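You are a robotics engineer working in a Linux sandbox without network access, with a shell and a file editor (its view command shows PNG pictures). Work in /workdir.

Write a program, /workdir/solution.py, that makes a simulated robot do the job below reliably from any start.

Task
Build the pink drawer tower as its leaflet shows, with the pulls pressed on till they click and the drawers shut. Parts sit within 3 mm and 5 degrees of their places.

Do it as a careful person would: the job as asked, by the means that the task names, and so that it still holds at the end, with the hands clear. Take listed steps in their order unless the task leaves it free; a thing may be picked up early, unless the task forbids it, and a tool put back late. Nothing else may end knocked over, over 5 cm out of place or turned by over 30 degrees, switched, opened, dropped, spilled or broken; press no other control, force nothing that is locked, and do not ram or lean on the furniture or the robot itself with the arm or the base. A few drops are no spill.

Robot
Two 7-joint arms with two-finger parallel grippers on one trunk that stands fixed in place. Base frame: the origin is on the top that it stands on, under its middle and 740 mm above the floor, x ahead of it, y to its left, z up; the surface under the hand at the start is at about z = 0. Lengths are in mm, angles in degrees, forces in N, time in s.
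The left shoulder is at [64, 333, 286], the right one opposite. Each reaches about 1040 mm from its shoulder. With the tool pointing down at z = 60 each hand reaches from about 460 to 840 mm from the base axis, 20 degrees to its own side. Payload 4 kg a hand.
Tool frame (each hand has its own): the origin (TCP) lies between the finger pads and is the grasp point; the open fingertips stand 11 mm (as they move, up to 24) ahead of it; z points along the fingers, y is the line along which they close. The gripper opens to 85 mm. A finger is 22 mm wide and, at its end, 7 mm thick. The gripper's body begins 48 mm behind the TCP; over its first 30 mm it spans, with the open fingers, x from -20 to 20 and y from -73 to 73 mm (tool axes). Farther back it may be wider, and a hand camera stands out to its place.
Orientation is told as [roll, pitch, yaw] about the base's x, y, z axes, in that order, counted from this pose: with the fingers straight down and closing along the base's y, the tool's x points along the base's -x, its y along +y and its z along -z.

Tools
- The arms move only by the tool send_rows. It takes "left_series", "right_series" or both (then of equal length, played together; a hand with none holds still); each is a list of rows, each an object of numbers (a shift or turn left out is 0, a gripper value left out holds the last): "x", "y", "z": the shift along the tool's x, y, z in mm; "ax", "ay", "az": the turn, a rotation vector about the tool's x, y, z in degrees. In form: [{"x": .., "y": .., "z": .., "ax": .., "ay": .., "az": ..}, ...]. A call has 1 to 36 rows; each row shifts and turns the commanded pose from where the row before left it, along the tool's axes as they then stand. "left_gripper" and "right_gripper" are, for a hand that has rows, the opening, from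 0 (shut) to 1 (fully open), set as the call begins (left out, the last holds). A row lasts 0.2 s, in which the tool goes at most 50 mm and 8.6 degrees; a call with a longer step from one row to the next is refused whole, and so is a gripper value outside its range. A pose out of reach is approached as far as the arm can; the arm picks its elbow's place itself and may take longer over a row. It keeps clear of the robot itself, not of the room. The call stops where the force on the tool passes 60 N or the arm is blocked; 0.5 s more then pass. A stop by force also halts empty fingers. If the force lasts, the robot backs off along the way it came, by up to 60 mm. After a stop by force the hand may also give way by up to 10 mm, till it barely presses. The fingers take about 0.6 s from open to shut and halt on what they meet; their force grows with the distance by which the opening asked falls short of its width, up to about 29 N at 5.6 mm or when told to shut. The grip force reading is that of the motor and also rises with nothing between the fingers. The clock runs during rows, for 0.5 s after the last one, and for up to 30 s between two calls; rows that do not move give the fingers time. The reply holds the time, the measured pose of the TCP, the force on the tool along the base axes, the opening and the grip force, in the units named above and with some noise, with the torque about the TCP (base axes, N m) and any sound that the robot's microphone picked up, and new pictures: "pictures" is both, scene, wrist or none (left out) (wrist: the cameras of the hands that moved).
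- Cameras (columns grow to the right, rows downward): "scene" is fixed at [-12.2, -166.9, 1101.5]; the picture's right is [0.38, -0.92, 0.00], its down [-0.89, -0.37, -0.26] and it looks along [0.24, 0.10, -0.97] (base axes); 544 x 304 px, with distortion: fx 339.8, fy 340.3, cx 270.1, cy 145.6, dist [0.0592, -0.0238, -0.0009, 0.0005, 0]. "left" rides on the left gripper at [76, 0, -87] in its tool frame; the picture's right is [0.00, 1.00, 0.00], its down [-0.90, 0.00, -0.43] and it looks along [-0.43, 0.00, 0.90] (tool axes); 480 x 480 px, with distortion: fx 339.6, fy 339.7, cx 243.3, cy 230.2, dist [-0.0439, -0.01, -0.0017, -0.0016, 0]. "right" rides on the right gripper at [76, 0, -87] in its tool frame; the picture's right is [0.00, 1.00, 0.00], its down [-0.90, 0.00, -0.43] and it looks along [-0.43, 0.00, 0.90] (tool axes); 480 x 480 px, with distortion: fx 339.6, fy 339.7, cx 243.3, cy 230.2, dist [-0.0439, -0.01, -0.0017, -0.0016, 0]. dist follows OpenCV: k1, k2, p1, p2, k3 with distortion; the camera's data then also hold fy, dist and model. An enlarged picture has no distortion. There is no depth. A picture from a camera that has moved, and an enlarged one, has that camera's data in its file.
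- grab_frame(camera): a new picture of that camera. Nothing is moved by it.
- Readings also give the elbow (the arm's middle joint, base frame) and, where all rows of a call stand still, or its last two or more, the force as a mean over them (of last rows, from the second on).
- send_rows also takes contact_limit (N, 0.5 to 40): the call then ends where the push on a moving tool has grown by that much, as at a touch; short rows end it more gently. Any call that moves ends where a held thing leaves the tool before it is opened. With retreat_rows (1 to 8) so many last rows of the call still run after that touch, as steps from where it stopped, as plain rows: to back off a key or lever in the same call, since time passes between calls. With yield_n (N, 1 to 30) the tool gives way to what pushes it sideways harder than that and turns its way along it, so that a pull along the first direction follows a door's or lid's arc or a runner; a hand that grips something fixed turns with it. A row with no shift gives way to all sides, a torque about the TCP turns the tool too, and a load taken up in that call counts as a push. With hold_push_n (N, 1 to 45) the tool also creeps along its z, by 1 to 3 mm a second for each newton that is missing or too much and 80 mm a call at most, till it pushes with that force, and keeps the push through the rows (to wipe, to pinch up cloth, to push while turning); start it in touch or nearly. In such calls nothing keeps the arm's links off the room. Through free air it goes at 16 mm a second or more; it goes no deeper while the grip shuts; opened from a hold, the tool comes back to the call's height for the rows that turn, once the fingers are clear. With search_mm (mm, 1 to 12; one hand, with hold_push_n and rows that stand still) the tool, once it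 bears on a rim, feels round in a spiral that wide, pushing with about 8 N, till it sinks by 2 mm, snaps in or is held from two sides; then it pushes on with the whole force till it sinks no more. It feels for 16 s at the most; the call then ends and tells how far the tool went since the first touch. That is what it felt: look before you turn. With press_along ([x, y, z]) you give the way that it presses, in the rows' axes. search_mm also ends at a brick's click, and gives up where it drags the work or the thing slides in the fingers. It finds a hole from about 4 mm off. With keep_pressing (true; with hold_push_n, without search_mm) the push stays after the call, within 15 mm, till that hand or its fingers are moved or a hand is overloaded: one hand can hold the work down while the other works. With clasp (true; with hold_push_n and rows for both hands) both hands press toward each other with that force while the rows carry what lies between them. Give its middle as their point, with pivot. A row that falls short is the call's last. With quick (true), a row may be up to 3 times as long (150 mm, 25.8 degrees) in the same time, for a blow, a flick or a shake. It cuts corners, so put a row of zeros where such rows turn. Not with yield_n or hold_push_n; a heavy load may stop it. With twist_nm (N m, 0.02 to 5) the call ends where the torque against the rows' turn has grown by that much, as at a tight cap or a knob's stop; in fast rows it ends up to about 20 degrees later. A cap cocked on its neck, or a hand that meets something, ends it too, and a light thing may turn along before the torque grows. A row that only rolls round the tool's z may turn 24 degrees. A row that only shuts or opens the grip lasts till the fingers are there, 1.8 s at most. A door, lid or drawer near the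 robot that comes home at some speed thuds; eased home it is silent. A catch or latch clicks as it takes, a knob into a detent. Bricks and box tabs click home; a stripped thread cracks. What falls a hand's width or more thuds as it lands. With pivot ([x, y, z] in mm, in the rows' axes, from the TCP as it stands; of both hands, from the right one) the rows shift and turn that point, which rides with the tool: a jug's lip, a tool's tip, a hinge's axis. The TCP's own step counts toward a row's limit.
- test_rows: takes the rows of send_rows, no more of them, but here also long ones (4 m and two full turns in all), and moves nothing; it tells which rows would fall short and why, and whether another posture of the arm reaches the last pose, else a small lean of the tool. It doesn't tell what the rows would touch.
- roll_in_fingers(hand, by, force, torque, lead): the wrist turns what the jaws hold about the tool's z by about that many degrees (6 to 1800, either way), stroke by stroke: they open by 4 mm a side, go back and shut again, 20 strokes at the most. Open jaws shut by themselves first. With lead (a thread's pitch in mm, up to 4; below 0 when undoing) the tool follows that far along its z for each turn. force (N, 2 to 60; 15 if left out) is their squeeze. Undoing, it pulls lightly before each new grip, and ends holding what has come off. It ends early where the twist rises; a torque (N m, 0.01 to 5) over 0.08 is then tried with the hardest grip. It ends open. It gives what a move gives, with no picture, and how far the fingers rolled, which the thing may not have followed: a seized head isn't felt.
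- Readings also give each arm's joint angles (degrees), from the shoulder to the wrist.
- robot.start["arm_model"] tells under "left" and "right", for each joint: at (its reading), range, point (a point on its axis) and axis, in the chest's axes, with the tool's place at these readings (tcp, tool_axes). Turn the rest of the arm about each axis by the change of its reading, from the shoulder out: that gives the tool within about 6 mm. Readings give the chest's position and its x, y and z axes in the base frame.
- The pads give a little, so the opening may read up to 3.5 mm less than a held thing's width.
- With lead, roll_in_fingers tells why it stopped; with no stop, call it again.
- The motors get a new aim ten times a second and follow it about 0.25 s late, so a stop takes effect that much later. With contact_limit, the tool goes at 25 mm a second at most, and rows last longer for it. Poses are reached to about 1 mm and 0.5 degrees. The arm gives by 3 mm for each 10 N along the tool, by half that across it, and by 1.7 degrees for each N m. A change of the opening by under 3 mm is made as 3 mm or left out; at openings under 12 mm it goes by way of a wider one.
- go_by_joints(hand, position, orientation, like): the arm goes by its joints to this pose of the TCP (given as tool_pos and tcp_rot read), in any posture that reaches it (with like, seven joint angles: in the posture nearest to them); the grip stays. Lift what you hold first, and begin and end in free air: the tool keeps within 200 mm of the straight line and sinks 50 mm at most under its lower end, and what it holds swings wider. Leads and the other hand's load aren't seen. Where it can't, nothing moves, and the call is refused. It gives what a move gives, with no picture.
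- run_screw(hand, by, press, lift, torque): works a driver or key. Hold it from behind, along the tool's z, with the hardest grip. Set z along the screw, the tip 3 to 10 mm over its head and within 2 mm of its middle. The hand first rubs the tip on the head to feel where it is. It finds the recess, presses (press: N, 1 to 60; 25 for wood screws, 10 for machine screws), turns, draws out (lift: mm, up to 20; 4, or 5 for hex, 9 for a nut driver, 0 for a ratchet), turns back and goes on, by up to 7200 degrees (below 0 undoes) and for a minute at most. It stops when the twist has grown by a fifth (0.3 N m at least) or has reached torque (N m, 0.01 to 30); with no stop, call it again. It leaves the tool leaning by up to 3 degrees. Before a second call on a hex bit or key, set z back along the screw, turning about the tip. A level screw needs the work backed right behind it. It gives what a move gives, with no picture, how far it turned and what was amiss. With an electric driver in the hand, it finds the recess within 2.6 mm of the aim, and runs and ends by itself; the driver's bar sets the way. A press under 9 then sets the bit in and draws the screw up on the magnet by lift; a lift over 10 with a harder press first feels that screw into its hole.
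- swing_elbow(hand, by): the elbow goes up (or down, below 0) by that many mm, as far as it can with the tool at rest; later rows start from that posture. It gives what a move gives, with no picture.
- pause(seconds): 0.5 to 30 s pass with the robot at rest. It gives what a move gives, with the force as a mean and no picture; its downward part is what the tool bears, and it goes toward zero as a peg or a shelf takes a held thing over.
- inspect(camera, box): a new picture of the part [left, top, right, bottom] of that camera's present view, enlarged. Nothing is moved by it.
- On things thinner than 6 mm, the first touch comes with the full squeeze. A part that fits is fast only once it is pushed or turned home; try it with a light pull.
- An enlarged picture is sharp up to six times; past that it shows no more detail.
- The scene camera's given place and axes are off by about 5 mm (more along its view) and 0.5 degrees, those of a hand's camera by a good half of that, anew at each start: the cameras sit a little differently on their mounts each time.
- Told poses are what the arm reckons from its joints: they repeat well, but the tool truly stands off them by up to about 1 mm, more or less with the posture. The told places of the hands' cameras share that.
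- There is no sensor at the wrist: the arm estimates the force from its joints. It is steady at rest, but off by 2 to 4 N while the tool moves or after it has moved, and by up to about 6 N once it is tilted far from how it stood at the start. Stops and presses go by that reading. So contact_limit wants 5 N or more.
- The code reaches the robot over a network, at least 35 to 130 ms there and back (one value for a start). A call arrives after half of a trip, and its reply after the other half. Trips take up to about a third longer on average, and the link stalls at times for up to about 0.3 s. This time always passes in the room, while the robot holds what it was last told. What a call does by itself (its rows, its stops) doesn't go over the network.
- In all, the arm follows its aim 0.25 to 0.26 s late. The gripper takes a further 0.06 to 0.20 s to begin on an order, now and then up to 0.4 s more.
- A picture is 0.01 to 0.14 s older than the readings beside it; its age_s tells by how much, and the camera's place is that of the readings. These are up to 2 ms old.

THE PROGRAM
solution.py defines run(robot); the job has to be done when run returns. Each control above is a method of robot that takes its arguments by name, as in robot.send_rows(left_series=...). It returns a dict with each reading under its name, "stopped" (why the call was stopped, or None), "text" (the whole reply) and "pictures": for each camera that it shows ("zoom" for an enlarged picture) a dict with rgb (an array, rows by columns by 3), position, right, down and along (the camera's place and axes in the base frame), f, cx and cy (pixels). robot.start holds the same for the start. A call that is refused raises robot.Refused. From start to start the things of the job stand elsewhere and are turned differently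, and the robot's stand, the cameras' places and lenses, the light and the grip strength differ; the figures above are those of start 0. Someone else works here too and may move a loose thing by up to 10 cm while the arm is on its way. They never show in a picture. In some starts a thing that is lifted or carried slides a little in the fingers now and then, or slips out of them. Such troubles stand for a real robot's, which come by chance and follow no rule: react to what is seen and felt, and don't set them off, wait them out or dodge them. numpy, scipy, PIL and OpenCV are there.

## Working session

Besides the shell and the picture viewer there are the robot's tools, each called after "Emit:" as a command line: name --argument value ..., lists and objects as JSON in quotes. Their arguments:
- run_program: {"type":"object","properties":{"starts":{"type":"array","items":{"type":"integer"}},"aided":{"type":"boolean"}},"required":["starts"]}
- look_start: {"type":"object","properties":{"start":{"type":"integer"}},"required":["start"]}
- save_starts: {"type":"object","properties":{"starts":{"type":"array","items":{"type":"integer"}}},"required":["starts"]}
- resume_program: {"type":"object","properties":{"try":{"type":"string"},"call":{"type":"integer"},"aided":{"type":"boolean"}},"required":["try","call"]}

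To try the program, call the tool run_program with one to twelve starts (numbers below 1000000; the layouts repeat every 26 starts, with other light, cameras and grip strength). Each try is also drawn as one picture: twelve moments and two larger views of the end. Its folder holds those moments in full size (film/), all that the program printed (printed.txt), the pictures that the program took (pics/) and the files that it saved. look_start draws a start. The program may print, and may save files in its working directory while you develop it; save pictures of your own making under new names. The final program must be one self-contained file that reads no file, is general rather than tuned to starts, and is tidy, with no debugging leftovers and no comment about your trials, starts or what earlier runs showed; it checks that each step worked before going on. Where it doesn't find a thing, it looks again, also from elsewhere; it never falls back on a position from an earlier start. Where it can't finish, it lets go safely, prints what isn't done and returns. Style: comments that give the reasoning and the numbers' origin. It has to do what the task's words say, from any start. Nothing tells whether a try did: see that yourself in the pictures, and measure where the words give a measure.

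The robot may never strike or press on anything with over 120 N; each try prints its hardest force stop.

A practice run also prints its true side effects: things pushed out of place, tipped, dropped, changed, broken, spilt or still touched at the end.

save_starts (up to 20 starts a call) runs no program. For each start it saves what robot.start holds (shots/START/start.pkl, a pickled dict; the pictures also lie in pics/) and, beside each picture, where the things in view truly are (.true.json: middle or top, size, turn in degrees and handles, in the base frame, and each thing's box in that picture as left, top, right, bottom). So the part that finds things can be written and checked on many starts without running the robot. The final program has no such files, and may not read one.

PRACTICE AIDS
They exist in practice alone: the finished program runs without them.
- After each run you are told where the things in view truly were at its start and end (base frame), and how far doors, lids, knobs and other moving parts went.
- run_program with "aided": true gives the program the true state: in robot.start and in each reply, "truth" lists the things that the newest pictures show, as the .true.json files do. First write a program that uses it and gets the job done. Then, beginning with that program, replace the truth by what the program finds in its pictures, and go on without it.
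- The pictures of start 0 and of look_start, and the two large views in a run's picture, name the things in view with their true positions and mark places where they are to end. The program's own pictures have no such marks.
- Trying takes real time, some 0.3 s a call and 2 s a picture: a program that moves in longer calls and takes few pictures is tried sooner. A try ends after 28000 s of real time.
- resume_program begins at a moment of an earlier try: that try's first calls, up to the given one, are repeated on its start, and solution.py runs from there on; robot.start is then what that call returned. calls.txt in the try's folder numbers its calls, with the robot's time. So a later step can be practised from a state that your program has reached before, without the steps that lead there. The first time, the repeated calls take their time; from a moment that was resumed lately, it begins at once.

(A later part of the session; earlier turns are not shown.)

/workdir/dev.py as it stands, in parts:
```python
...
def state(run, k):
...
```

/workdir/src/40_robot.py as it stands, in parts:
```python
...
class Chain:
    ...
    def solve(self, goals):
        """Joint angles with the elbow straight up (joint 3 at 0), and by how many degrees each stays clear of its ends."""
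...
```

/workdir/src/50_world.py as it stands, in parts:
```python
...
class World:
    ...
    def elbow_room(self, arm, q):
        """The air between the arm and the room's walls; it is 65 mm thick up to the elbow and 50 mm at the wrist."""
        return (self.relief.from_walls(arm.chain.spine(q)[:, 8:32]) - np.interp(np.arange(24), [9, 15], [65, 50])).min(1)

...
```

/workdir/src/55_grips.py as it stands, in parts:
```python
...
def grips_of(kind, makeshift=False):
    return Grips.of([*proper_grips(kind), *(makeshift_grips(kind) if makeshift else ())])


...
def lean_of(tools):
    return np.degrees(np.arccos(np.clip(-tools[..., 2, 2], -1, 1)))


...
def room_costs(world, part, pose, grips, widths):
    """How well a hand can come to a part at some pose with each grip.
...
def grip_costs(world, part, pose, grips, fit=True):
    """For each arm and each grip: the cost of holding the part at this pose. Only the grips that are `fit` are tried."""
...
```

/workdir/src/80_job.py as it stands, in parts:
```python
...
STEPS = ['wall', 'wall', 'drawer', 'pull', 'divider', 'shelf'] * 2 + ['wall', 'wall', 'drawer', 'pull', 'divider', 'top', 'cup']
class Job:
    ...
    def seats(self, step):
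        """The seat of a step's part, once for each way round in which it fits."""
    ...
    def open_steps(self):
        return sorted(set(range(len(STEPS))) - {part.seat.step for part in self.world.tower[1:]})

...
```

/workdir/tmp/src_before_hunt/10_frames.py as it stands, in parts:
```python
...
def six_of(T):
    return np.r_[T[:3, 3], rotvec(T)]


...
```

```bash
cd /workdir && W=700 ./sm 028_start132 | cut -c1-700 | grep -v "^[0-9]*: [a-z]* [LR] w[0-9.]* c[0-9.]* se[.0-9]* ha[.0-9]* to[.0-9]* v-*[0-9] ha[.0-9]* to[.0-9]* ch[.0-9]* ok$" ; echo; W=1500 ./sm 028_start136 15 18;  ls runs/028_start150 runs/028_start155; cat dev.py | head -80
```

```text
 found Counter({'wall': 6, 'drawer': 3, 'divider': 3, 'pull': 3, 'shelf': 2, 'top': 1, 'base': 1, 'cu found Counter({'wall': 6, 'drawer': 3, 'divider': 3, 'pull': 3, 'shelf': 2, 'top': 1, 'base': 1, 'cu se.73 se.74 se.79 se.73
1: wall R w12 c0.17 se.75 ha.60 to.73 v1 ha.69 to.82 ch.65 CK[-1.4,-0.5,0.3,-0.3,2.2,-0.2]
3: drawer R w2.8 c0.2 se.72 ha.53 to.70 v33 ha.53 <the drawer does not go in> to.73 ch.73 ok to.66 ch.66 ok ha.52 to.70 v33 ha.54 v33 ha.55 v33 ha.54 v33 ha.52 v33 ha.52 <the drawer does not go in> to.72 ch.73 ok to.66 ch.68 ok ha.53 to.67 v33 ha.54 v-0 ha.53 to.70 ch.70 ok
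4: pull R w26.0 c6.31 STOP se.59 ha.72 v1 se.75 pull R w26.0 c1.97 se.49 se.74 ha.55 to.75 ho.65 v4 ha.48 "heard: snap" pressed [ 0.1 0.5 -11. ] snap to.68 ho.57 ch.75 ok
5: divider R w3.0 c0.04 se.74 ha.68 to.74 ho.71 v-1 ha.69 SLID[0,0,7,0,0,0] <the divider has turned in the fingers, or does not r> to.74 ch.75 ok to.71 ch.75 ok ha.67 to.74 ho.74 v19 ha.70 SLID[-1,0,-1,0,-4,0] v18 ha.77 v22 ha.73 v18 ha.76 v18 ha.77 <the divider does not go in> to.74 ch.76 ok to.72 ch.75 ok ha.64 to.67 ho.69 v23 ha.68 v18 ha.78 v22 ha.78 v22 ha.76 v22 ha.79 v17 ha.73 v21 ha.78 v17 ha.71 v21 ha.73 <the divider does not go in> to.74 ch.75 ok to.69 TM[-0.6,-1.6,-0.8,0.2] ch.73 ok ha.61 v-3 se.76 divider L w3.0 c0.29 se.65 ha.63 to.68 TM[2.3,1.1,0.0,-0.6] ho.65 v4 ha.70 <the divider does not go in> to.73 ch.74 ok to.71 ch.74 ok ha.75 to.58 ho.73 v3 ha.66 v3 ha.64 v28 ha.62 v29 h
6: drawer 0 is out by 4.22 to.73 TM[-2.2,-0.1,0.8,0.3] ho.69 drawer 0 is out by 0.65 shelf R w26.5 c0.29 se.64 !stopped in row 5 (right hand): the held thing left the tool; the comma! <the shelf slipped out of the fingers> NOTE stray 0.65 0.0 [471. 106. -2. -1. -1. 90.] se.63 an.63 NOTE any 594 595 [-0. -0. 1. 0.66] 0.0 shelf R w23.5 c0.4 se.69 ha.68 to.69 v1 ha.62 ch.73 ok
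10: pull R w26.0 c2.72 se.70 ha.78 to.59 ho.63 "heard: snap" v1 ha.87 to.68 ho.74 ch.89 ok
11: divider R w3.0 c0.03 se.74 ha.70 to.68 ho.71 v-0 ha.65 to.71 ho.77 ch.75 ok to.71 ch.68 ok to.63 ch.67 CK[1.3,0.4,1.2,0.3,-1.9,0.0]
12: drawer 1 is out by 1.7 to.70 ho.69 drawer 1 is out by 1.04 shelf L w26.5 c0.43 se.68 ha.61 to.65 TM[2.4,1.2,-0.0,-0.4] v-0 ha.60 ch.67 ok
13: wall R w12 c0.17 se.74 ha.68 to.66 TM[-1.6,0.2,-0.1,0.6] v1 ha.67 to.64 ch.66 ok
15: drawer R w2.8 c0.22 se.75 ha.57 to.62 v32 ha.56 <the drawer does not go in> to.67 ch.68 ok to.64 ch.64 ok ha.58 to.64 v33 ha.50 v32 ha.56 v31 ha.57 v31 ha.55 v31 ha.54 SLID[0,0,-1,0,3,0] <the drawer does not go in> to.67 ch.70 ok to.63 ch.64 CK[-1.4,-0.1,-0.1,-0.0,2.2,0.1] ha.57 to.61 v34 ha.58 v-0 ha.56 to.59 ch.77 ok
16: pull R w26.0 c4.26 STOP se.47 se.74 ha.76 v2 se.77 pull R w26.0 c1.8 se.55 ha.61 to.74 ho.60 "heard: snap" v0 ha.55 to.74 ho.77 ch.89 ok
17: divider R w3.0 c0.03 se.73 ha.69 to.62 ho.56 v3 ha.64 <the divider does not go in> to.72 ch.69 ok to.64 ch.66 ok ha.66 SLID[0,0,3,0,0,0] to.68 ho.71 v-1 ha.67 to.71 ho.72 ch.76 ok to.72 ch.70 ok to.61 ch.66 ok
18: drawer 2 is out by 1.65 to.71 ho.69 drawer 2 is out by 0.7 top R w18.4 c0.01 se.75 ha.69 to.68 v0 ha.66 ch.72 ok
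19: cup L w42 c0.23 se.45 se.53 an.49 NOTE any 71 61 [-0. -0.01 1. -0.04] 0.0 <the other arm has nowhere to go> cup L w42 c0.23 <the other arm has nowhere to go> cup L w42 c0.5 <the other arm has nowhere to go> cup L w42 c0.85 <the other arm has nowhere to go> cup L w42 c1.11 <the other arm has nowhere to go> cup L w42 c1.36 <the other arm has nowhere to go> cup L w42 c1.36 <the other arm has nowhere to go> cup L w42 c1.51 <the other arm has nowhere to go> cup L w42 c1.73 <the other arm has nowhere to go> cup L w42 c1.73 <the other arm has nowhere to go> cup R w42 c1.8 <the other arm has nowhere to go> cup R w42 c1.86 <the other arm has nowhere to go> cup R w42 c1.91 <the other arm has nowhe

15: drawer R w2.8 c0.1 se.68 ha.49 to.55 v-1 ha.54 to.67 ch.72 ok
16: pull L w26.0 c12.38 STOP <the other arm has nowhere to go> to.67 ch.68 ok to.58 ch.56 ok pull L w30.0 c12.97 STOP <the other arm has nowhere to go> to.64 ch.00(f136) CK[-3.0,-3.0,0.0,-0.0,0.0,-0.0] to.66 ch.71 ok to.66 ch.62 ok pull L w26.0 c13.88 STOP se.61 <the other arm has nowhere to go> to.55 ch.70 ok to.53 ch.54 CK[-1.4,0.4,0.5,-0.1,3.0,-0.0] <there is no room to lay the pull down> to.54 ch.69 ok to.54 ch.54 CK[-1.3,0.9,0.4,-0.1,2.9,0.1] <there is no room to lay the pull down> to.54 ch.69 ok to.54 ch.54 CK[-1.3,0.6,0.4,-0.1,2.9,0.1] <there is no room to lay the pull down> to.54 ch.70 ok to.54 ch.54 CK[-1.4,0.6,0.4,-0.1,3.0,0.1] <there is no room to lay the pull down> to.54 ch.70 ok to.54 ch.54 CK[-1.4,1.0,0.4,-0.1,3.0,0.1] <there is no room to lay the pull down> to.54 ch.69 ok to.54 ch.53 CK[-1.4,0.6,0.4,-0.1,2.9,0.1] <there is no room to lay the pull down> to.54 ch.69 ok to.54 ch.54 CK[-1.3,0.7,0.4,-0.1,3.0,0.0] <there is no room to lay the pull down> to.53 ch.69 ok to.54 ch.54 CK[-1.4,0.6,0.4,-0.0,2.9,0.1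] <there is no room to lay the pull down> to.54 ch.69 ok to.54 ch.53 CK[-1.4,0.6,0.4,-0.1,2.9,0.1] <there is no room to lay the pull down> to.54 ch.70 ok to.54 ch.53 CK[-1.4,0.7,0.4,-0.1,3.1,-0.0] <there is no room to lay the pull down> to.54 ch.69 ok to.54 ch.53 CK[-1.3,0.8,0.4,-0.1,2.8,0.1] <there is no room to lay the pull down>
runs/028_start150:
log.txt
pics
printed.txt
solution.py
start.z

runs/028_start155:
log.txt
pics
printed.txt
solution.py
start.z
import json, glob, cv2, numpy as np, os
import solution as S
def load(path, mount=np.eye(4)):
    d = json.load(open(path[:-4] + '.json')); d['rgb'] = cv2.imread(path)[:, :, ::-1].copy()
    return S.Picture(d, mount)
def overlay(pic, members, pose, others=(), k=2, img=None):
    im = cv2.resize(pic.rgb[:, :, ::-1], None, fx=k, fy=k, interpolation=cv2.INTER_CUBIC) if img is None else img
    o = S.Outline(members, pose, pic, others)
    if len(o.uv):
        off, tr, _ = S.pull_of_edges(o, 1.0)
        for uv, t in zip(o.uv, tr):
            cv2.circle(im, tuple(np.round(((uv + .5) * k - .5)*8).astype(int)), 8, (0, 255, 0) if t > 0.35 else (255, 80, 0), -1, cv2.LINE_AA, 3)
    return im
def one(kind): return [(S.SHAPES[kind], np.eye(4))]
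def state(run, k):
    import pickle, zlib
    d = glob.glob(f'runs/{run}*')[0]; st = pickle.load(open(f'{d}/ck{k:02d}.pkl', 'rb'))
    class R: pass
    r = R(); r.start = pickle.loads(zlib.decompress(open(d + '/start.z', 'rb').read())); r.Refused = KeyError
    job = S.Job(r); w = job.world
    w.parts = [S.Part(*p) for p in st['parts']]; w.tower = [w.parts[i] for i in st['tower']]; w.relief.heights = st['heights']
    for a, (m, aim, _) in zip(job.rig.arms, st['arms']): a.mount, a.aim, a.told_camera = m, aim, r.start['told'][a.name]
    S.restore_seats(job, st)
    return job
def shot(job, run, name, side=1, opening=20):
    arm = job.rig.arms[side]; p = load(glob.glob(f'runs/{run}*/pics/{name}*.png')[0], arm.mount)
    p.blinds = [(p.told @ S.inv(arm.told_camera), S.finger_boxes(opening))]; return p
np.set_printoptions(suppress=True, linewidth=200, precision=2)
class Rec: pass
def fits(run, names=None):
    """The Fit inputs that a run logged."""
    import pickle
    d = glob.glob(f'runs/{run}*')[0]
    metas = [(f[:-5] + '.png', json.load(open(f))) for f in sorted(glob.glob(d + '/pics/*.json')) if 'true' not in f]
    key = np.array([m['position'] + m['along'] + [m['f']] for _, m in metas])
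    out, fh = [], open(d + '/fits.pkl', 'rb')
    while True:
        try: n, name, members, prior, pics, spread, others, axes, spans, pose = pickle.load(fh)
        except EOFError: break
        if names and not name.startswith(names): continue
        r = Rec(); r.n, r.name, r.kinds, r.prior, r.spread, r.others, r.axes, r.spans, r.pose, r.run = n, name, members, prior, spread, others, axes, spans, pose, run
        r.pics = []
        for told, f, mount, blinds, arm in pics:
            k = np.argmin(abs(key - np.r_[told[:3, 3], told[:3, 2], f[0]]) @ [1, 1, 1, 100, 100, 100, 1])
            r.pics.append((metas[k][0], mount, blinds)); r.arm = arm
        out.append(r)
    return out
def pictures(r):
    out = []
    for f, mount, blinds in r.pics:
        p = load(f, mount); p.blinds = []
        for pose, boxes in blinds:
            if len(boxes) == 13 and hasattr(S, 'finger_blinds'): boxes = S.finger_blinds(2 * boxes[6, 0, 1])
            p.blinds.append((pose, boxes))
        out.append(p)
    return out
def members(r): return [(S.SHAPES[k], T) for k, T in r.kinds]
def draw(fit, k=1.5):
    ims = []
    for o, targets, w in fit.pairs:
        im = cv2.resize(o.picture.rgb[:, :, ::-1], None, fx=k, fy=k, interpolation=cv2.INTER_CUBIC)
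        for uv, t in zip(o.uv, w / o.firmness):
            cv2.circle(im, tuple(np.round(((uv + .5) * k - .5) * 8).astype(int)), 7, (0, 255, 0) if t > 0.3 else (255, 80, 0), -1, cv2.LINE_AA, 3)
        ims.append(im)
    return ims
def set_arm(job, side, pos, rot, q, w):
    a = job.rig.arms[side]; job.rig.reply = dict(job.rig.reply)
    job.rig.reply.update({f'{a.name}_tool_pos': pos, f'{a.name}_tcp_rot': rot, f'{a.name}_joint angles': q, f'{a.name}_gripper_width': w}); a.aim = a.pose
    return a
```

```bash
cd /workdir && for s in 150 155; do echo == $s; cat runs/028_start$s/printed.txt | tail -5; W=300 ./sm 028_start$s | tail -4; tail -4 runs/028_start$s/log.txt | cut -c1-300; done; df -h /workdir | tail -1; free -m; du -sh runs
```

```text
== 150
 found Counter({'wall': 6, 'drawer': 3, 'divider': 3, 'pull': 3, 'shelf': 2, 'top': 1, 'base': 1, 'cu
[ 348   228]    . send_ r 22  [281.6, -144.4, 419.9] [0.0, 0.3, -139.8] lag [-0.6 -0.7 -0.1] F [0.2, -0.6, -0.6] w 85.2 q [38, -4, -1, 89, 0, 94, 1]  
[ 349   229]    . send_ l 5  [312.1, 324.9, 318.4] [-0.3, 2.1, 100.1] lag [ 0.2  0.4 -0.7] F [1.0, -0.2, 1.5] w 85.2 q [22, -9, 20, 112, 1, 76, 77]  
[ 352   232]    . send_ l 7  [477.7, 325.1, 319.3] [-0.2, 1.8, 79.8] lag [1.2 0.3 0.2] F [-0.1, -1.3, 0.7] w 85.2 q [16, 15, 22, 87, -8, 79, 108]  
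[ 355   237]    . send_ l 21  [179.7, 138.3, 314.1] [0.1, 13.8, -39.9] lag [ 0.1  0.5 -1.2] F [0.8, -1.3, 1.0] w 85.2 q [41, 0, -12, 107, -3, 86, 167]  
== 155
 found Counter({'wall': 6, 'drawer': 3, 'divider': 3, 'pull': 3, 'shelf': 2, 'top': 1, 'base': 1, 'cu
[ 365   224]    . send_ r 12  [600.2, -151.2, 311.0] [-0.3, 13.9, 159.6] lag [-2.  -1.4 -2.1] F [-1.5, 0.9, 1.1] w 85.2 q [26, 28, 4, 70, 7, 72, -44]  
[ 369   231]    . send_ r 30  [90.9, -148.9, 312.5] [-0.2, 13.8, 159.7] lag [-1.3  0.9 -0.6] F [2.0, 3.3, -0.9] w 85.2 q [68, -14, -24, 118, 7, 80, -113]  
[ 372   234]    . send_ r 13  [245.0, -108.9, 418.7] [-0.1, -0.1, 139.8] lag [-1.1 -0.9 -1.3] F [0.4, 1.8, 1.1] w 85.2 q [50, -4, 1, 89, 0, 94, -90]  
[ 373   237]    . send_ l 11  [318.3, 392.7, 320.9] [0.0, 13.8, 80.1] lag [-0.1  0.5  1.9] F [1.9, 1.3, 0.4] w 85.2 q [33, -2, 58, 107, -9, 82, 127]  
/dev/vda        252G  4.1G   78G   6% /
               total        used        free      shared  buff/cache   available
Mem:            3984         376        3334          13         508        3608
Swap:              0           0           0
2.6G	runs
```

```bash
cd /workdir && W=400 ./sm 028_start145 | cut -c1-400 | grep -E "<|NOTE|STOP|!" ; echo; W=600 ./sm 028_start140 | grep -E "<|NOTE|STOP|!"; echo;  W=600 ./sm 028_start136 0 14| grep -E "<|NOTE|STOP|!"
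```

```text
9: drawer L w2.8 c0.1 se.70 ha.44 to.58 v31 ha.46 SLID[0,0,1,0,-5,0] <the drawer does not go in> to.57 ch.60 ok to.67 ch.61 ok ha.45 to.60 v-2 ha.44 to.63 ch.69 ok
19: cup R w42 c0.17 se.48 se.44 an.44 NOTE any 94 91 [-0.01 -0. 1. 0.19] 0.0 ha.56 to.58 v-1 ha.49 to.58 ch.45 ok
20: to.59 ho.56 drawer 0 is out by 2.55 to.61 ho.52 drawer 0 is out by 0.54 to.60 ho.51 drawer 1 is out by 1.47 to.59 ho.60 drawer 2 is out by 0.97 NOTE done

 found Counter({'wall': 6, 'drawer': 3, 'pull': 3, 'divider': 3, 'shelf': 2, 'top': 1, 'base': 1, 'cu found Counter({'wall': 6, 'drawer': 3, 'pull': 3, 'divider': 3, 'shelf': 2, 'top': 1, 'base': 1, 'cu found Counter({'wall': 6, 'drawer': 3, 'pull': 3, 'divider': 3, 'shelf': 2, 'top': 1, 'base': 1, 'cu se.63 se.74 se.66 se.54 an.54 NOTE any 49 49 [ 0.05 -1. 0.01 6.35] 0.0
5: divider R w3.0 c0.04 se.71 ha.62 SLID[-1,0,3,0,0,0] to.64 ho.73 v23 ha.61 SLID[0,0,8,0,0,0] <the divider does not go in> to.65 ch.66 ok to.58 ch.64 CK[-1.4,0.1,0.2,0.1,2.4,0.1] ha.60 to.67 ho.70 v14 ha.69 v13 ha.69 SLID[0,0,6,0,0,0] v6 ha.51 v6 ha.68 v5 ha.71 SLID[-4,0,-3,0,-3,0] <the divider does not go in> to.60 ch.67 ok to.61 ch.64 ok ha.70 to.67 ho.58 v9 ha.64 v7 ha.63 v5 ha.66 SLID[0,0,6,0,0,0] to.62 ho.72 ch.65 CK[-0.0,5.1,-0.1,1.7,-0.0,0.4] to.65 ho.73 ch.68 CK[-0.0,4.2,0.1,0.7,-0.2,1.0] to.63 ho.61 ch.38(f067) CK[-0.0,2.0,0.5,-2.1,0.2,-3.1] se.32(f068) an.33(f069) NOTE any 23 26 [-0
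9: drawer L w2.8 c0.15 se.74 ha.67 to.65 v32 ha.54 <the drawer does not go in> to.64 ch.64 ok to.67 ch.00(f114) CK[-3.0,-3.0,-0.0,0.0,0.0,0.0] to.64 ch.64 ok ha.63 to.65 v32 ha.53 v30 ha.52 SLID[-1,0,0,0,3,0] v-2 ha.55 to.69 ch.71 ok
12: drawer 1 is out by 0.2 shelf R w26.5 c0.3 se.55 <the fingers missed the shelf or have it askew> shelf R w26.5 c0.28 se.03(f145) se.04(f146) an.49 NOTE any -309 257 [-0.03 0. 1. -0.26] 0.0 <the shelf lies otherwise than planned for> shelf L w26.5 c0.3 se.67 ha.65 to.70 v-0 ha.63 ch.67 ok
16: pull R w26.0 c8.06 STOP se.41 se.46 an.46 NOTE any 40 40 [-0.08 -1. -0.04 5.85] 0.0 ha.64 v-0 se.61 pull L w26.0 c5.58 se.50 ha.78 to.69 TM[1.2,-1.7,-0.3,-0.7] ho.54 v8 ha.70 <the pull does not go in> to.65 ch.63 ok to.68 ch.64 ok ha.73 to.69 ho.57 "heard: snap" v1 ha.73 to.64 ho.64 ch.57 ok
20: to.59 TM[2.3,-0.0,-0.7,0.1] ho.27(f218) drawer 0 is out by 0.78 to.70 ho.65 drawer 1 is out by 0.22 to.63 ho.63 drawer 2 is out by -0.32 NOTE done

8: wall R w12 c0.17 se.66 !stopped in row 14 (right hand): the held thing left the tool; the comm! "heard: thud" <the wall slipped out of the fingers> NOTE stray 0.76 0.0 [275. 143. 14. -91. 55. 93.] se.65 an.66 NOTE any 289 292 [-1. 0.05 0.03 13.64] 0.0 wall R w34 c15.09 STOP se.63 ha.70 v-1 se.66 wall R w6 c9.92 STOP se.76 ha.79 v-0 se.68 wall R w12 c0.02 se.73 ha.64 to.61 v1 ha.60 to.60 ch.61 ok
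12: drawer 1 is out by 0.88 shelf L w19.5 c0.49 se.65 ha.65 to.66 TM[1.4,2.5,-0.1,0.2] v3 ha.60 <the shelf does not go in> to.67 ch.65 ok !stopped in row 3 (left hand): the held thing left the tool; the comman! "heard: thud" <the shelf slipped out of the fingers> NOTE stray 0.67 0.05 [351. 46. -0. -3. -1. -94.] se.53 an.53 NOTE any 424 417 [ 0.01 -0.01 1. 0.08] 0.05 to.60 ch.63 ok to.65 ch.71 ok shelf R w26.5 c0.24 se.61 ha.63 to.60 TM[-0.4,-3.0,-0.1,-0.2] v0 ha.63 ch.62 ok
```

```bash
cd /workdir && cat > t31.py <<'E'
import sys, time
from dev import *
job = state(sys.argv[1], int(sys.argv[2])); w = job.world
step = job.open_steps()[0]; kind = S.STEPS[step]; seats = job.seats(step)
for part in [p for p in w.loose if p.kind == kind]:
    print(kind, S.six_of(part.pose))
    g = S.grips_of(kind)
    here = S.grip_costs(w, part, part.pose, g)
    print(' here', np.isfinite(here).sum(1), here.min(1))
    for seat in seats:
        tools = seat.goal @ g.poses
        some = S.lean_of(tools) < 61
        room = S.room_costs(w, part, seat.goal, g.poses[some], g.widths[some])
        c = S.grip_costs(w, part, seat.goal, g)
        print(' seat', S.six_of(seat.goal), 'room', np.isfinite(room).sum(), 'both', np.isfinite(c).sum(1), c.min(1), 'joint', (here + c).min(1))
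        ok = np.flatnonzero(some)[np.isfinite(room)]
        for arm in w.rig.arms:
            q, slack = arm.chain.solve(tools[ok]); k = slack.argmax() if len(ok) else None
            if len(ok): print('   ', arm.name, 'best slack', slack[k], q[k], 'lean', S.lean_of(tools[ok][k]), 'elbow', w.elbow_room(arm, q[k]))
E
python3 t31.py 028_start147 17; python3 t31.py 028_start136 16
```

```text
divider [ 861.89 -104.58    4.      0.     -0.     57.45]
 here [0 0] [inf inf]
 seat [206.86 -30.17  95.72  -0.01  -0.01  45.42] room 788 both [788 591] [0.02 0.  ] joint [inf inf]
    left best slack 44.31901886233667 [ 82.79  32.62   0.   100.64  19.82  62.56  40.15] lean 22.50634633822303 elbow [44.38]
    right best slack 44.328259386409925 [ 58.66  33.06   0.   100.67  -5.4   68.3  -10.26] lean 22.49365676963452 elbow [147.07]
 seat [ 206.86  -30.17   95.72    0.01   -0.01 -134.58] room 788 both [788 591] [0.02 0.  ] joint [inf inf]
    left best slack 44.31901886233667 [ 82.79  32.62   0.   100.64  19.82  62.56  40.15] lean 22.50634633822303 elbow [44.38]
    right best slack 44.32825938640988 [ 58.66  33.06   0.   100.67  -5.4   68.3  -10.26] lean 22.49365676963452 elbow [147.07]
pull [ 148.45 -334.42    8.08   30.37    1.53    5.65]
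 here [0 0] [inf inf]
 seat [270.15 -60.41 107.58  -0.11  -0.03 -89.47] room 376 both [376 376] [0.22 0.15] joint [inf inf]
    left best slack 43.69724524099654 [ 58.17  31.51   0.    99.39  -8.11  53.23 126.39] lean 7.54742385038621 elbow [37.49]
    right best slack 43.02256829815039 [ 36.52  34.42   0.   101.98 -18.2   69.71 -25.66] lean 30.04701815438491 elbow [75.47]
```

View /workdir/runs/028_start147/film.png

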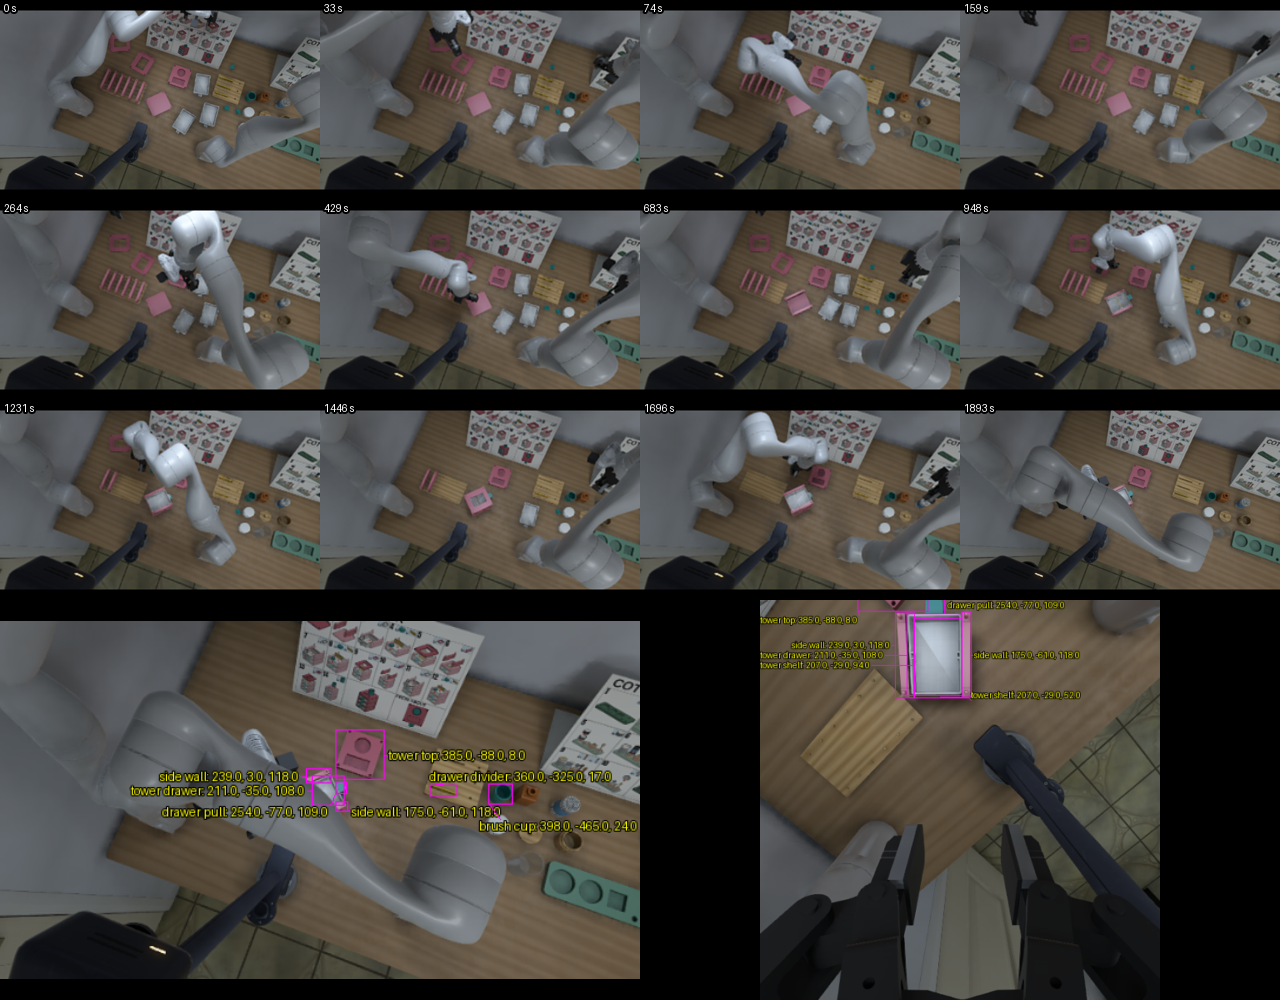

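```bash
cd /workdir && grep "  part " runs/028_start147/log.txt | grep -E "divider|board|pull|cup"; grep -h "  part divider" runs/02[4-8]*/log.txt | awk '{print $NF}' | sort | tr '\n' ' '; sed -n 110,195p src/45_find.py
```

```text
[1073   293]   part divider [ 449.5 -325.     4. ] 89.5 0.0 0.64
[1073   293]   part divider [ 861.9 -104.6    4. ] 57.4 0.0 0.58
[1073   293]   part divider [ 406.  -323.7    4. ] 89.5 0.0 0.71
[1073   293]   part pull [ 533.  -344.7    8.1] -178.1 30.4 0.6
[1073   293]   part pull [ 302.7 -426.3    8.1] 34.6 30.4 0.63
[1073   293]   part pull [ 299.2 -371.1    8.1] 96.9 30.4 0.65
[1073   293]   part cup [ 397.8 -463.8   -0. ] 6.4 0.0 0.48
[1073   293]   part board [ 573.4 -245.1    0. ] -86.9 0.0 0.0
0.53 0.58 0.59 0.6 0.63 0.64 0.64 0.66 0.66 0.66 0.66 0.67 0.67 0.67 0.67 0.67 0.67 0.67 0.67 0.67 0.67 0.68 0.68 0.68 0.68 0.69 0.69 0.69 0.69 0.7 0.7 0.7 0.7 0.7 0.7 0.71 0.71 0.71 0.72 0.72 0.72 0.72 0.73 0.73 0.73 0.73 0.74 0.74 0.75 0.75 0.76 0.76     shape = SHAPES[kind]
    level = np.percentile(apply(rest, shape.edges[:, :3])[:, 2], 60)
    view = plan_view(pictures, shape.colour, level, low, np.int32((high - low) / cell), cell)
    yaws = np.arange(0, 180, 6) if shape.radius > 35 else [0]
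    best, which = np.full(view.shape, -1, np.float32), np.zeros(view.shape)
    for yaw in yaws:
        score = cv2.filter2D(view, -1, stencil(kind, turn(Z, yaw) @ rest, cell), borderType=cv2.BORDER_CONSTANT)
        which[score > best], best = yaw, np.maximum(best, score)
    rows, cols = np.nonzero((best > 0.22) & (best >= ndimage.maximum_filter(best, int(40 / cell))))
    return [flat(low[0] + cell * c, low[1] + cell * r, 0, which[r, c]) @ rest
            for r, c in sorted(zip(rows, cols), key=lambda rc: -best[rc])[:KIT[kind] + 4]]


def settled(part, floor=0.0):
    """The pose of the part in the nearest way of resting on the table or on a `floor` over it, unless it leans on something."""
    pose, middle = part.pose, part.shape.middle
    if part.kind == 'cup' and abs(pose[2, 2]) < 0.98:  # a cup may be rolled at will, so its x is made level
        pose = pose @ turn(Z, np.degrees(np.arctan2(-pose[2, 0], pose[2, 1])))
    rests = [shift(z=z) @ rest for rest in ALL_RESTS[part.kind] for z in (0, floor)]
    for rest in sorted(rests, key=lambda r: abs(apply(r, middle)[2] - part.middle[2])):
        if rest[2, :3] @ pose[2, :3] > np.cos(np.radians(6)) and abs(apply(rest, middle)[2] - part.middle[2]) < 4:
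            level = turn(Z, yaw_of(pose @ inv(rest))) @ rest
            return shift(*(part.middle - apply(level, middle))[:2]) @ level
    return shift(z=-part.bottom * (part.bottom < 3)) @ pose


def fit_resting(part, pictures, others=(), reach=6.0, angle=4.0, play=(0.05, 0.05), count=1):
    """Fits a part that has kept its way of lying, but for the `play` in its height and its tilt."""
    step, prior = max(1.5, reach / 8), settled(part)
    spans = {0: (reach, step), 1: (reach, step)}
    if play[0] > 2:
        spans[2] = (2 * play[0], play[0] / 2)
    if part.kind != 'cup' or abs(prior[2, 2]) < 0.98:
        spans[5] = (angle, max(70 / part.shape.radius, angle / 12))
    axes = shift(*apply(prior, part.shape.middle))
    return best_fit(part.members, prior, pictures, (20, 20, play[0], play[1], play[1], 20), others, axes, spans, count)


def merit(fit):
    return fit.merit


def turnings(part):
    """The part's pose turned in all ways that look alike from above."""
    upright = part.pose[2, 2] > 0.98 and part.kind != 'pull'
    pivot, ends = (part.pose[:3, 3], [0]) if upright else (part.middle, [0, 180])
    yaws = dict(wall=ends, divider=ends, cup=ends, pull=range(0, 360, 45)).get(part.kind, range(0, 360, 90))
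    return [Part(part.kind, shift(*pivot) @ turn(Z, yaw) @ shift(*-pivot) @ part.pose) for yaw in yaws]


def confirm(part, pictures, doubt):
    """Moves a hunch onto the part and gives the merit of that; 0 if the pictures don't bear it out."""
    views, angle = best_views(pictures, part, 3), 24 if part.kind == 'pull' else 4
    if not views:
        return 0
    fits = [max((fit_resting(p, views[:1], reach=6 + part.shape.radius / 8, angle=angle) for p in turnings(part)), key=merit)]
    if fits[0].match < 0.33:
        return 0
    part.pose = fits[0].pose
    # The cameras' mounts may be off, so each picture gets a fit of its own. A print on a leaflet
    # stands higher than the table, so that the views disagree on its place.
    fits += [fit_resting(part, [view], reach=doubt) for view in views[1:]]
    agree = [norm(apply(f.pose, part.shape.middle) - part.middle) < doubt + 2 for f in fits]
    part.match = np.mean(np.multiply(agree, [f.match for f in fits]))
    return np.mean(np.multiply(agree, [merit(f) for f in fits])) if part.match > 0.3 else 0


def search(kinds, pictures, known, doubt=6.0, rests=RESTS):
    """Parts of these kinds that the pictures show besides the known ones, no more than the kit has."""
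    spots = np.array([p.on_level(p.size * [0.5, 0.35], 0)[:2] for p in pictures])
    low, high = np.maximum(spots.min(0) - 220, [-40, -1000]), spots.max(0) + 220
    guesses = [Part(kind, pose) for kind in kinds for rest in rests[kind] for pose in hunches(kind, rest, pictures, low, high)]
    guesses = [(confirm(part, pictures, doubt), part) for part in guesses if not any(map(part.overlaps, known))]
    found = []
    for worth, part in sorted(guesses, key=lambda g: -g[0]):
        if worth > 0 and sum(p.kind == part.kind for p in known + found) < KIT[part.kind] and not any(map(part.overlaps, known + found)):
            found.append(part)
    return found


def find_board(dividers, pictures):
    """The board has the table's colour, so it is looked for by its edges, round the dividers that stand in it."""
    middle = np.mean([d.pose[:3, 3] for d in dividers], axis=0)
    boards = [Part('board', flat(*middle[:2], 0, yaw_of(dividers[0].pose) + yaw)) for yaw in (0, 180)]
    fits = [fit_resting(board, best_views(pictures, board, 3), [d.solid for d in dividers]) for board in boards]
    return Part('board', max(fits, key=merit).pose)
```

```bash
cd /workdir && sed -n 1,150p src/30_vision.py
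```

```text
# ------------------------------------------------------------------ pictures

COLOURS = ['pink', 'white', 'yellow', 'teal', 'board']
WOOD = np.array([0.18, -0.27], np.float32)  # the table's log(red / green) and log(blue / green) in neutral light


def ramp(value, low, high):
    return np.clip((value - low) / (high - low), 0, 1)


def disc(radius):
    return cv2.getStructuringElement(cv2.MORPH_ELLIPSE, (2 * int(round(radius)) + 1,) * 2)


def fill(image, points, value):
    cv2.fillConvexPoly(image, cv2.convexHull(np.int32(16 * points)), float(value), shift=4)


def sample(image, uv):
    """Bilinear values of an image at an array of (column, row) places."""
    flat_uv = np.ascontiguousarray(uv, np.float32).reshape(-1, 2)
    count = len(flat_uv)
    grid = np.resize(flat_uv, (count // 1024 + 1, 1024, 2))
    values = cv2.remap(image, grid, None, cv2.INTER_LINEAR, borderMode=cv2.BORDER_REPLICATE)
    return values.reshape(-1, *image.shape[2:])[:count].reshape(uv.shape[:-1] + image.shape[2:])


class Picture:
    """A picture with its camera; `blinds` are (pose, boxes) of the robot's parts that stand in the view."""

    def __init__(self, data, mount=np.eye(4), blinds=()):
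        self.told = np.eye(4)
        axes = np.c_[data['right'], data['down'], data['along']]
        self.told[:3, :3], self.told[:3, 3] = Rotation.from_matrix(axes).as_matrix(), data['position']
        self.mount, self.blinds = mount, list(blinds)
        self.f = np.array([data['f'], data.get('fy', data['f'])])
        self.centre = np.array([data['cx'], data['cy']])
        self.dist = np.asarray(data.get('dist', np.zeros(5)), float)
        self.rgb = np.asarray(data['rgb'])
        self.size = np.array(self.rgb.shape[1::-1])
        self._cache = {}

    @property
    def pose(self):
        return self.told @ self.mount

    def halved(self):
        """The picture at half the size and with half the grain."""
        small = copy.copy(self)
        small.rgb, small._cache = cv2.resize(self.rgb, None, fx=0.5, fy=0.5, interpolation=cv2.INTER_AREA), {}
        small.f, small.centre, small.size = self.f / 2, (self.centre - 0.5) / 2, np.array(small.rgb.shape[1::-1])
        return small

    def pixel(self, local):
        """Pixels of points given in the camera's own frame."""
        xy = local[..., :2] / np.maximum(local[..., 2:], 1e-3)
        xy = np.clip(xy, -1.5, 1.5)  # the lens model folds back far outside the view
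        x, y = xy[..., 0], xy[..., 1]
        k1, k2, p1, p2, k3 = self.dist
        r2 = x * x + y * y
        radial = 1 + r2 * (k1 + r2 * (k2 + r2 * k3))
        xy = np.stack([x * radial + 2 * p1 * x * y + p2 * (r2 + 2 * x * x),
                       y * radial + p1 * (r2 + 2 * y * y) + 2 * p2 * x * y], -1)
        return xy * self.f + self.centre

    def project(self, points):
        return self.pixel(apply(inv(self.pose), points))

    def within(self, uv, margin=0.0):
        return np.all((uv >= margin) & (uv <= self.size - 1 - margin), axis=-1)

    def ray(self, uv):
        K = np.array([[self.f[0], 0, self.centre[0]], [0, self.f[1], self.centre[1]], [0, 0, 1]])
        xy = cv2.undistortPoints(np.reshape(uv, (-1, 1, 2)).astype(float), K, self.dist).reshape(np.shape(uv))
        return unit(np.concatenate([xy, np.ones(xy.shape[:-1] + (1,))], -1) @ self.pose[:3, :3].T)

    def on_level(self, uv, z):
        ray, eye = self.ray(uv), self.pose[:3, 3]
        return eye + ray * ((z - eye[2]) / np.minimum(ray[..., 2:], -1e-3))

    def _kept(self, key, make):
        if key not in self._cache:
            self._cache[key] = make()
        return self._cache[key]

    def logs(self):
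        """Logarithms of the colours: shade and exposure then only add a constant."""
        return self._kept('logs', lambda: np.log(cv2.GaussianBlur(self.rgb.astype(np.float32), (0, 0), 0.8) + 6))

    def channels(self):
        """Brightness and two colour differences, in which edges are measured."""
        mix = np.array([[0.33, 0.33, 0.33], [0.5, -1.0, 0.5], [0.7, 0.0, -0.7]], np.float32)
        return self._kept('channels', lambda: self.logs() @ mix.T)

    def tints(self):
        """Redness and blueness, counted from the table's, which takes out the camera's colour cast."""
        def make():
            r, g, b = np.moveaxis(self.logs(), -1, 0)
            tints, wood = np.stack([r - g, b - g], -1), WOOD
            for reach in (0.16, 0.1):
                table = tints[::4, ::4][(norm(tints[::4, ::4] - wood) < reach) & (g[::4, ::4] > 3.3)]
                if len(table) > 500:
                    wood = np.median(table, axis=0)
            return np.moveaxis(tints - wood, -1, 0)
        return self._kept('tints', make)

    def colour(self, name):
        """How surely each pixel has a colour, from 0 to 1. Counted from the table, white lies at (-0.19, 0.26),
        pink at (0.25, 0.3), or (0.3, 0) where the table lights it, teal beyond (-0.5, 0.2) and yellow beyond (0, -0.45)."""
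        def make():
            red, blue = self.tints()
            if name == 'pink':
                return ramp(blue + 0.8 * red, 0.13, 0.25) * ramp(red, -0.12, -0.02)
            if name == 'teal':
                return ramp(red, -0.35, -0.55) * ramp(blue, -0.05, 0.08)
            if name == 'yellow':
                return cv2.dilate(ramp(blue, -0.17, -0.32) * ramp(red, 0.35, 0.22), disc(1))  # glare pales a divider's narrow top
            if name == 'white':
                return ramp(blue, 0.09, 0.18) * ramp(red, 0.0, -0.1) * ramp(red, -0.45, -0.3)
            if name == 'board':
                return ramp(blue, 0.09, 0.05) * ramp(abs(red), 0.2, 0.12)
            return ramp(abs(blue), 0.13, 0.07) * ramp(abs(red + 0.3 * blue), 0.08, 0.04)
        return self._kept(name, lambda: make().astype(np.float32))

    def open_view(self):
        """1 where no part of the robot stands in the view."""
        def make():
            mask, back = np.ones(self.rgb.shape[:2], np.uint8), inv(self.pose)
            for pose, boxes in self.blinds:
                for box in boxes:
                    local = apply(back @ pose, skin([box], 40))
                    local = local[local[:, 2] > 0.3 * norm(local)]
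                    if len(local) > 2:
                        cv2.fillConvexPoly(mask, cv2.convexHull(np.int32(self.pixel(local))), 0)
            return cv2.erode(mask, np.ones((13, 13), np.uint8), borderValue=1).astype(np.float32)
        return self._kept('open', make)

    def shows(self, points, margin=2.0):
        """The pixels of points, and which of them are in plain view."""
        local = apply(inv(self.pose), points)
        uv = self.pixel(local)
        return uv, self.within(uv, margin) & (local[..., 2] > 0) & (sample(self.open_view(), uv) > 0.5)

    def ground(self, level, corner, cells, cell):
        """The pixels of a level grid (rows along y), and a weight that is 1 for a view straight down and 0 for none.
        Only every fourth cell is worked out; those between follow smoothly."""
        coarse = -(-np.asarray(cells) // 4)
        ticks = [corner[k] + cell * (4 * np.arange(coarse[k]) + 1.5) for k in (0, 1)]
        grid = np.stack(np.meshgrid(*ticks, [level]), -1)[:, :, 0]
```

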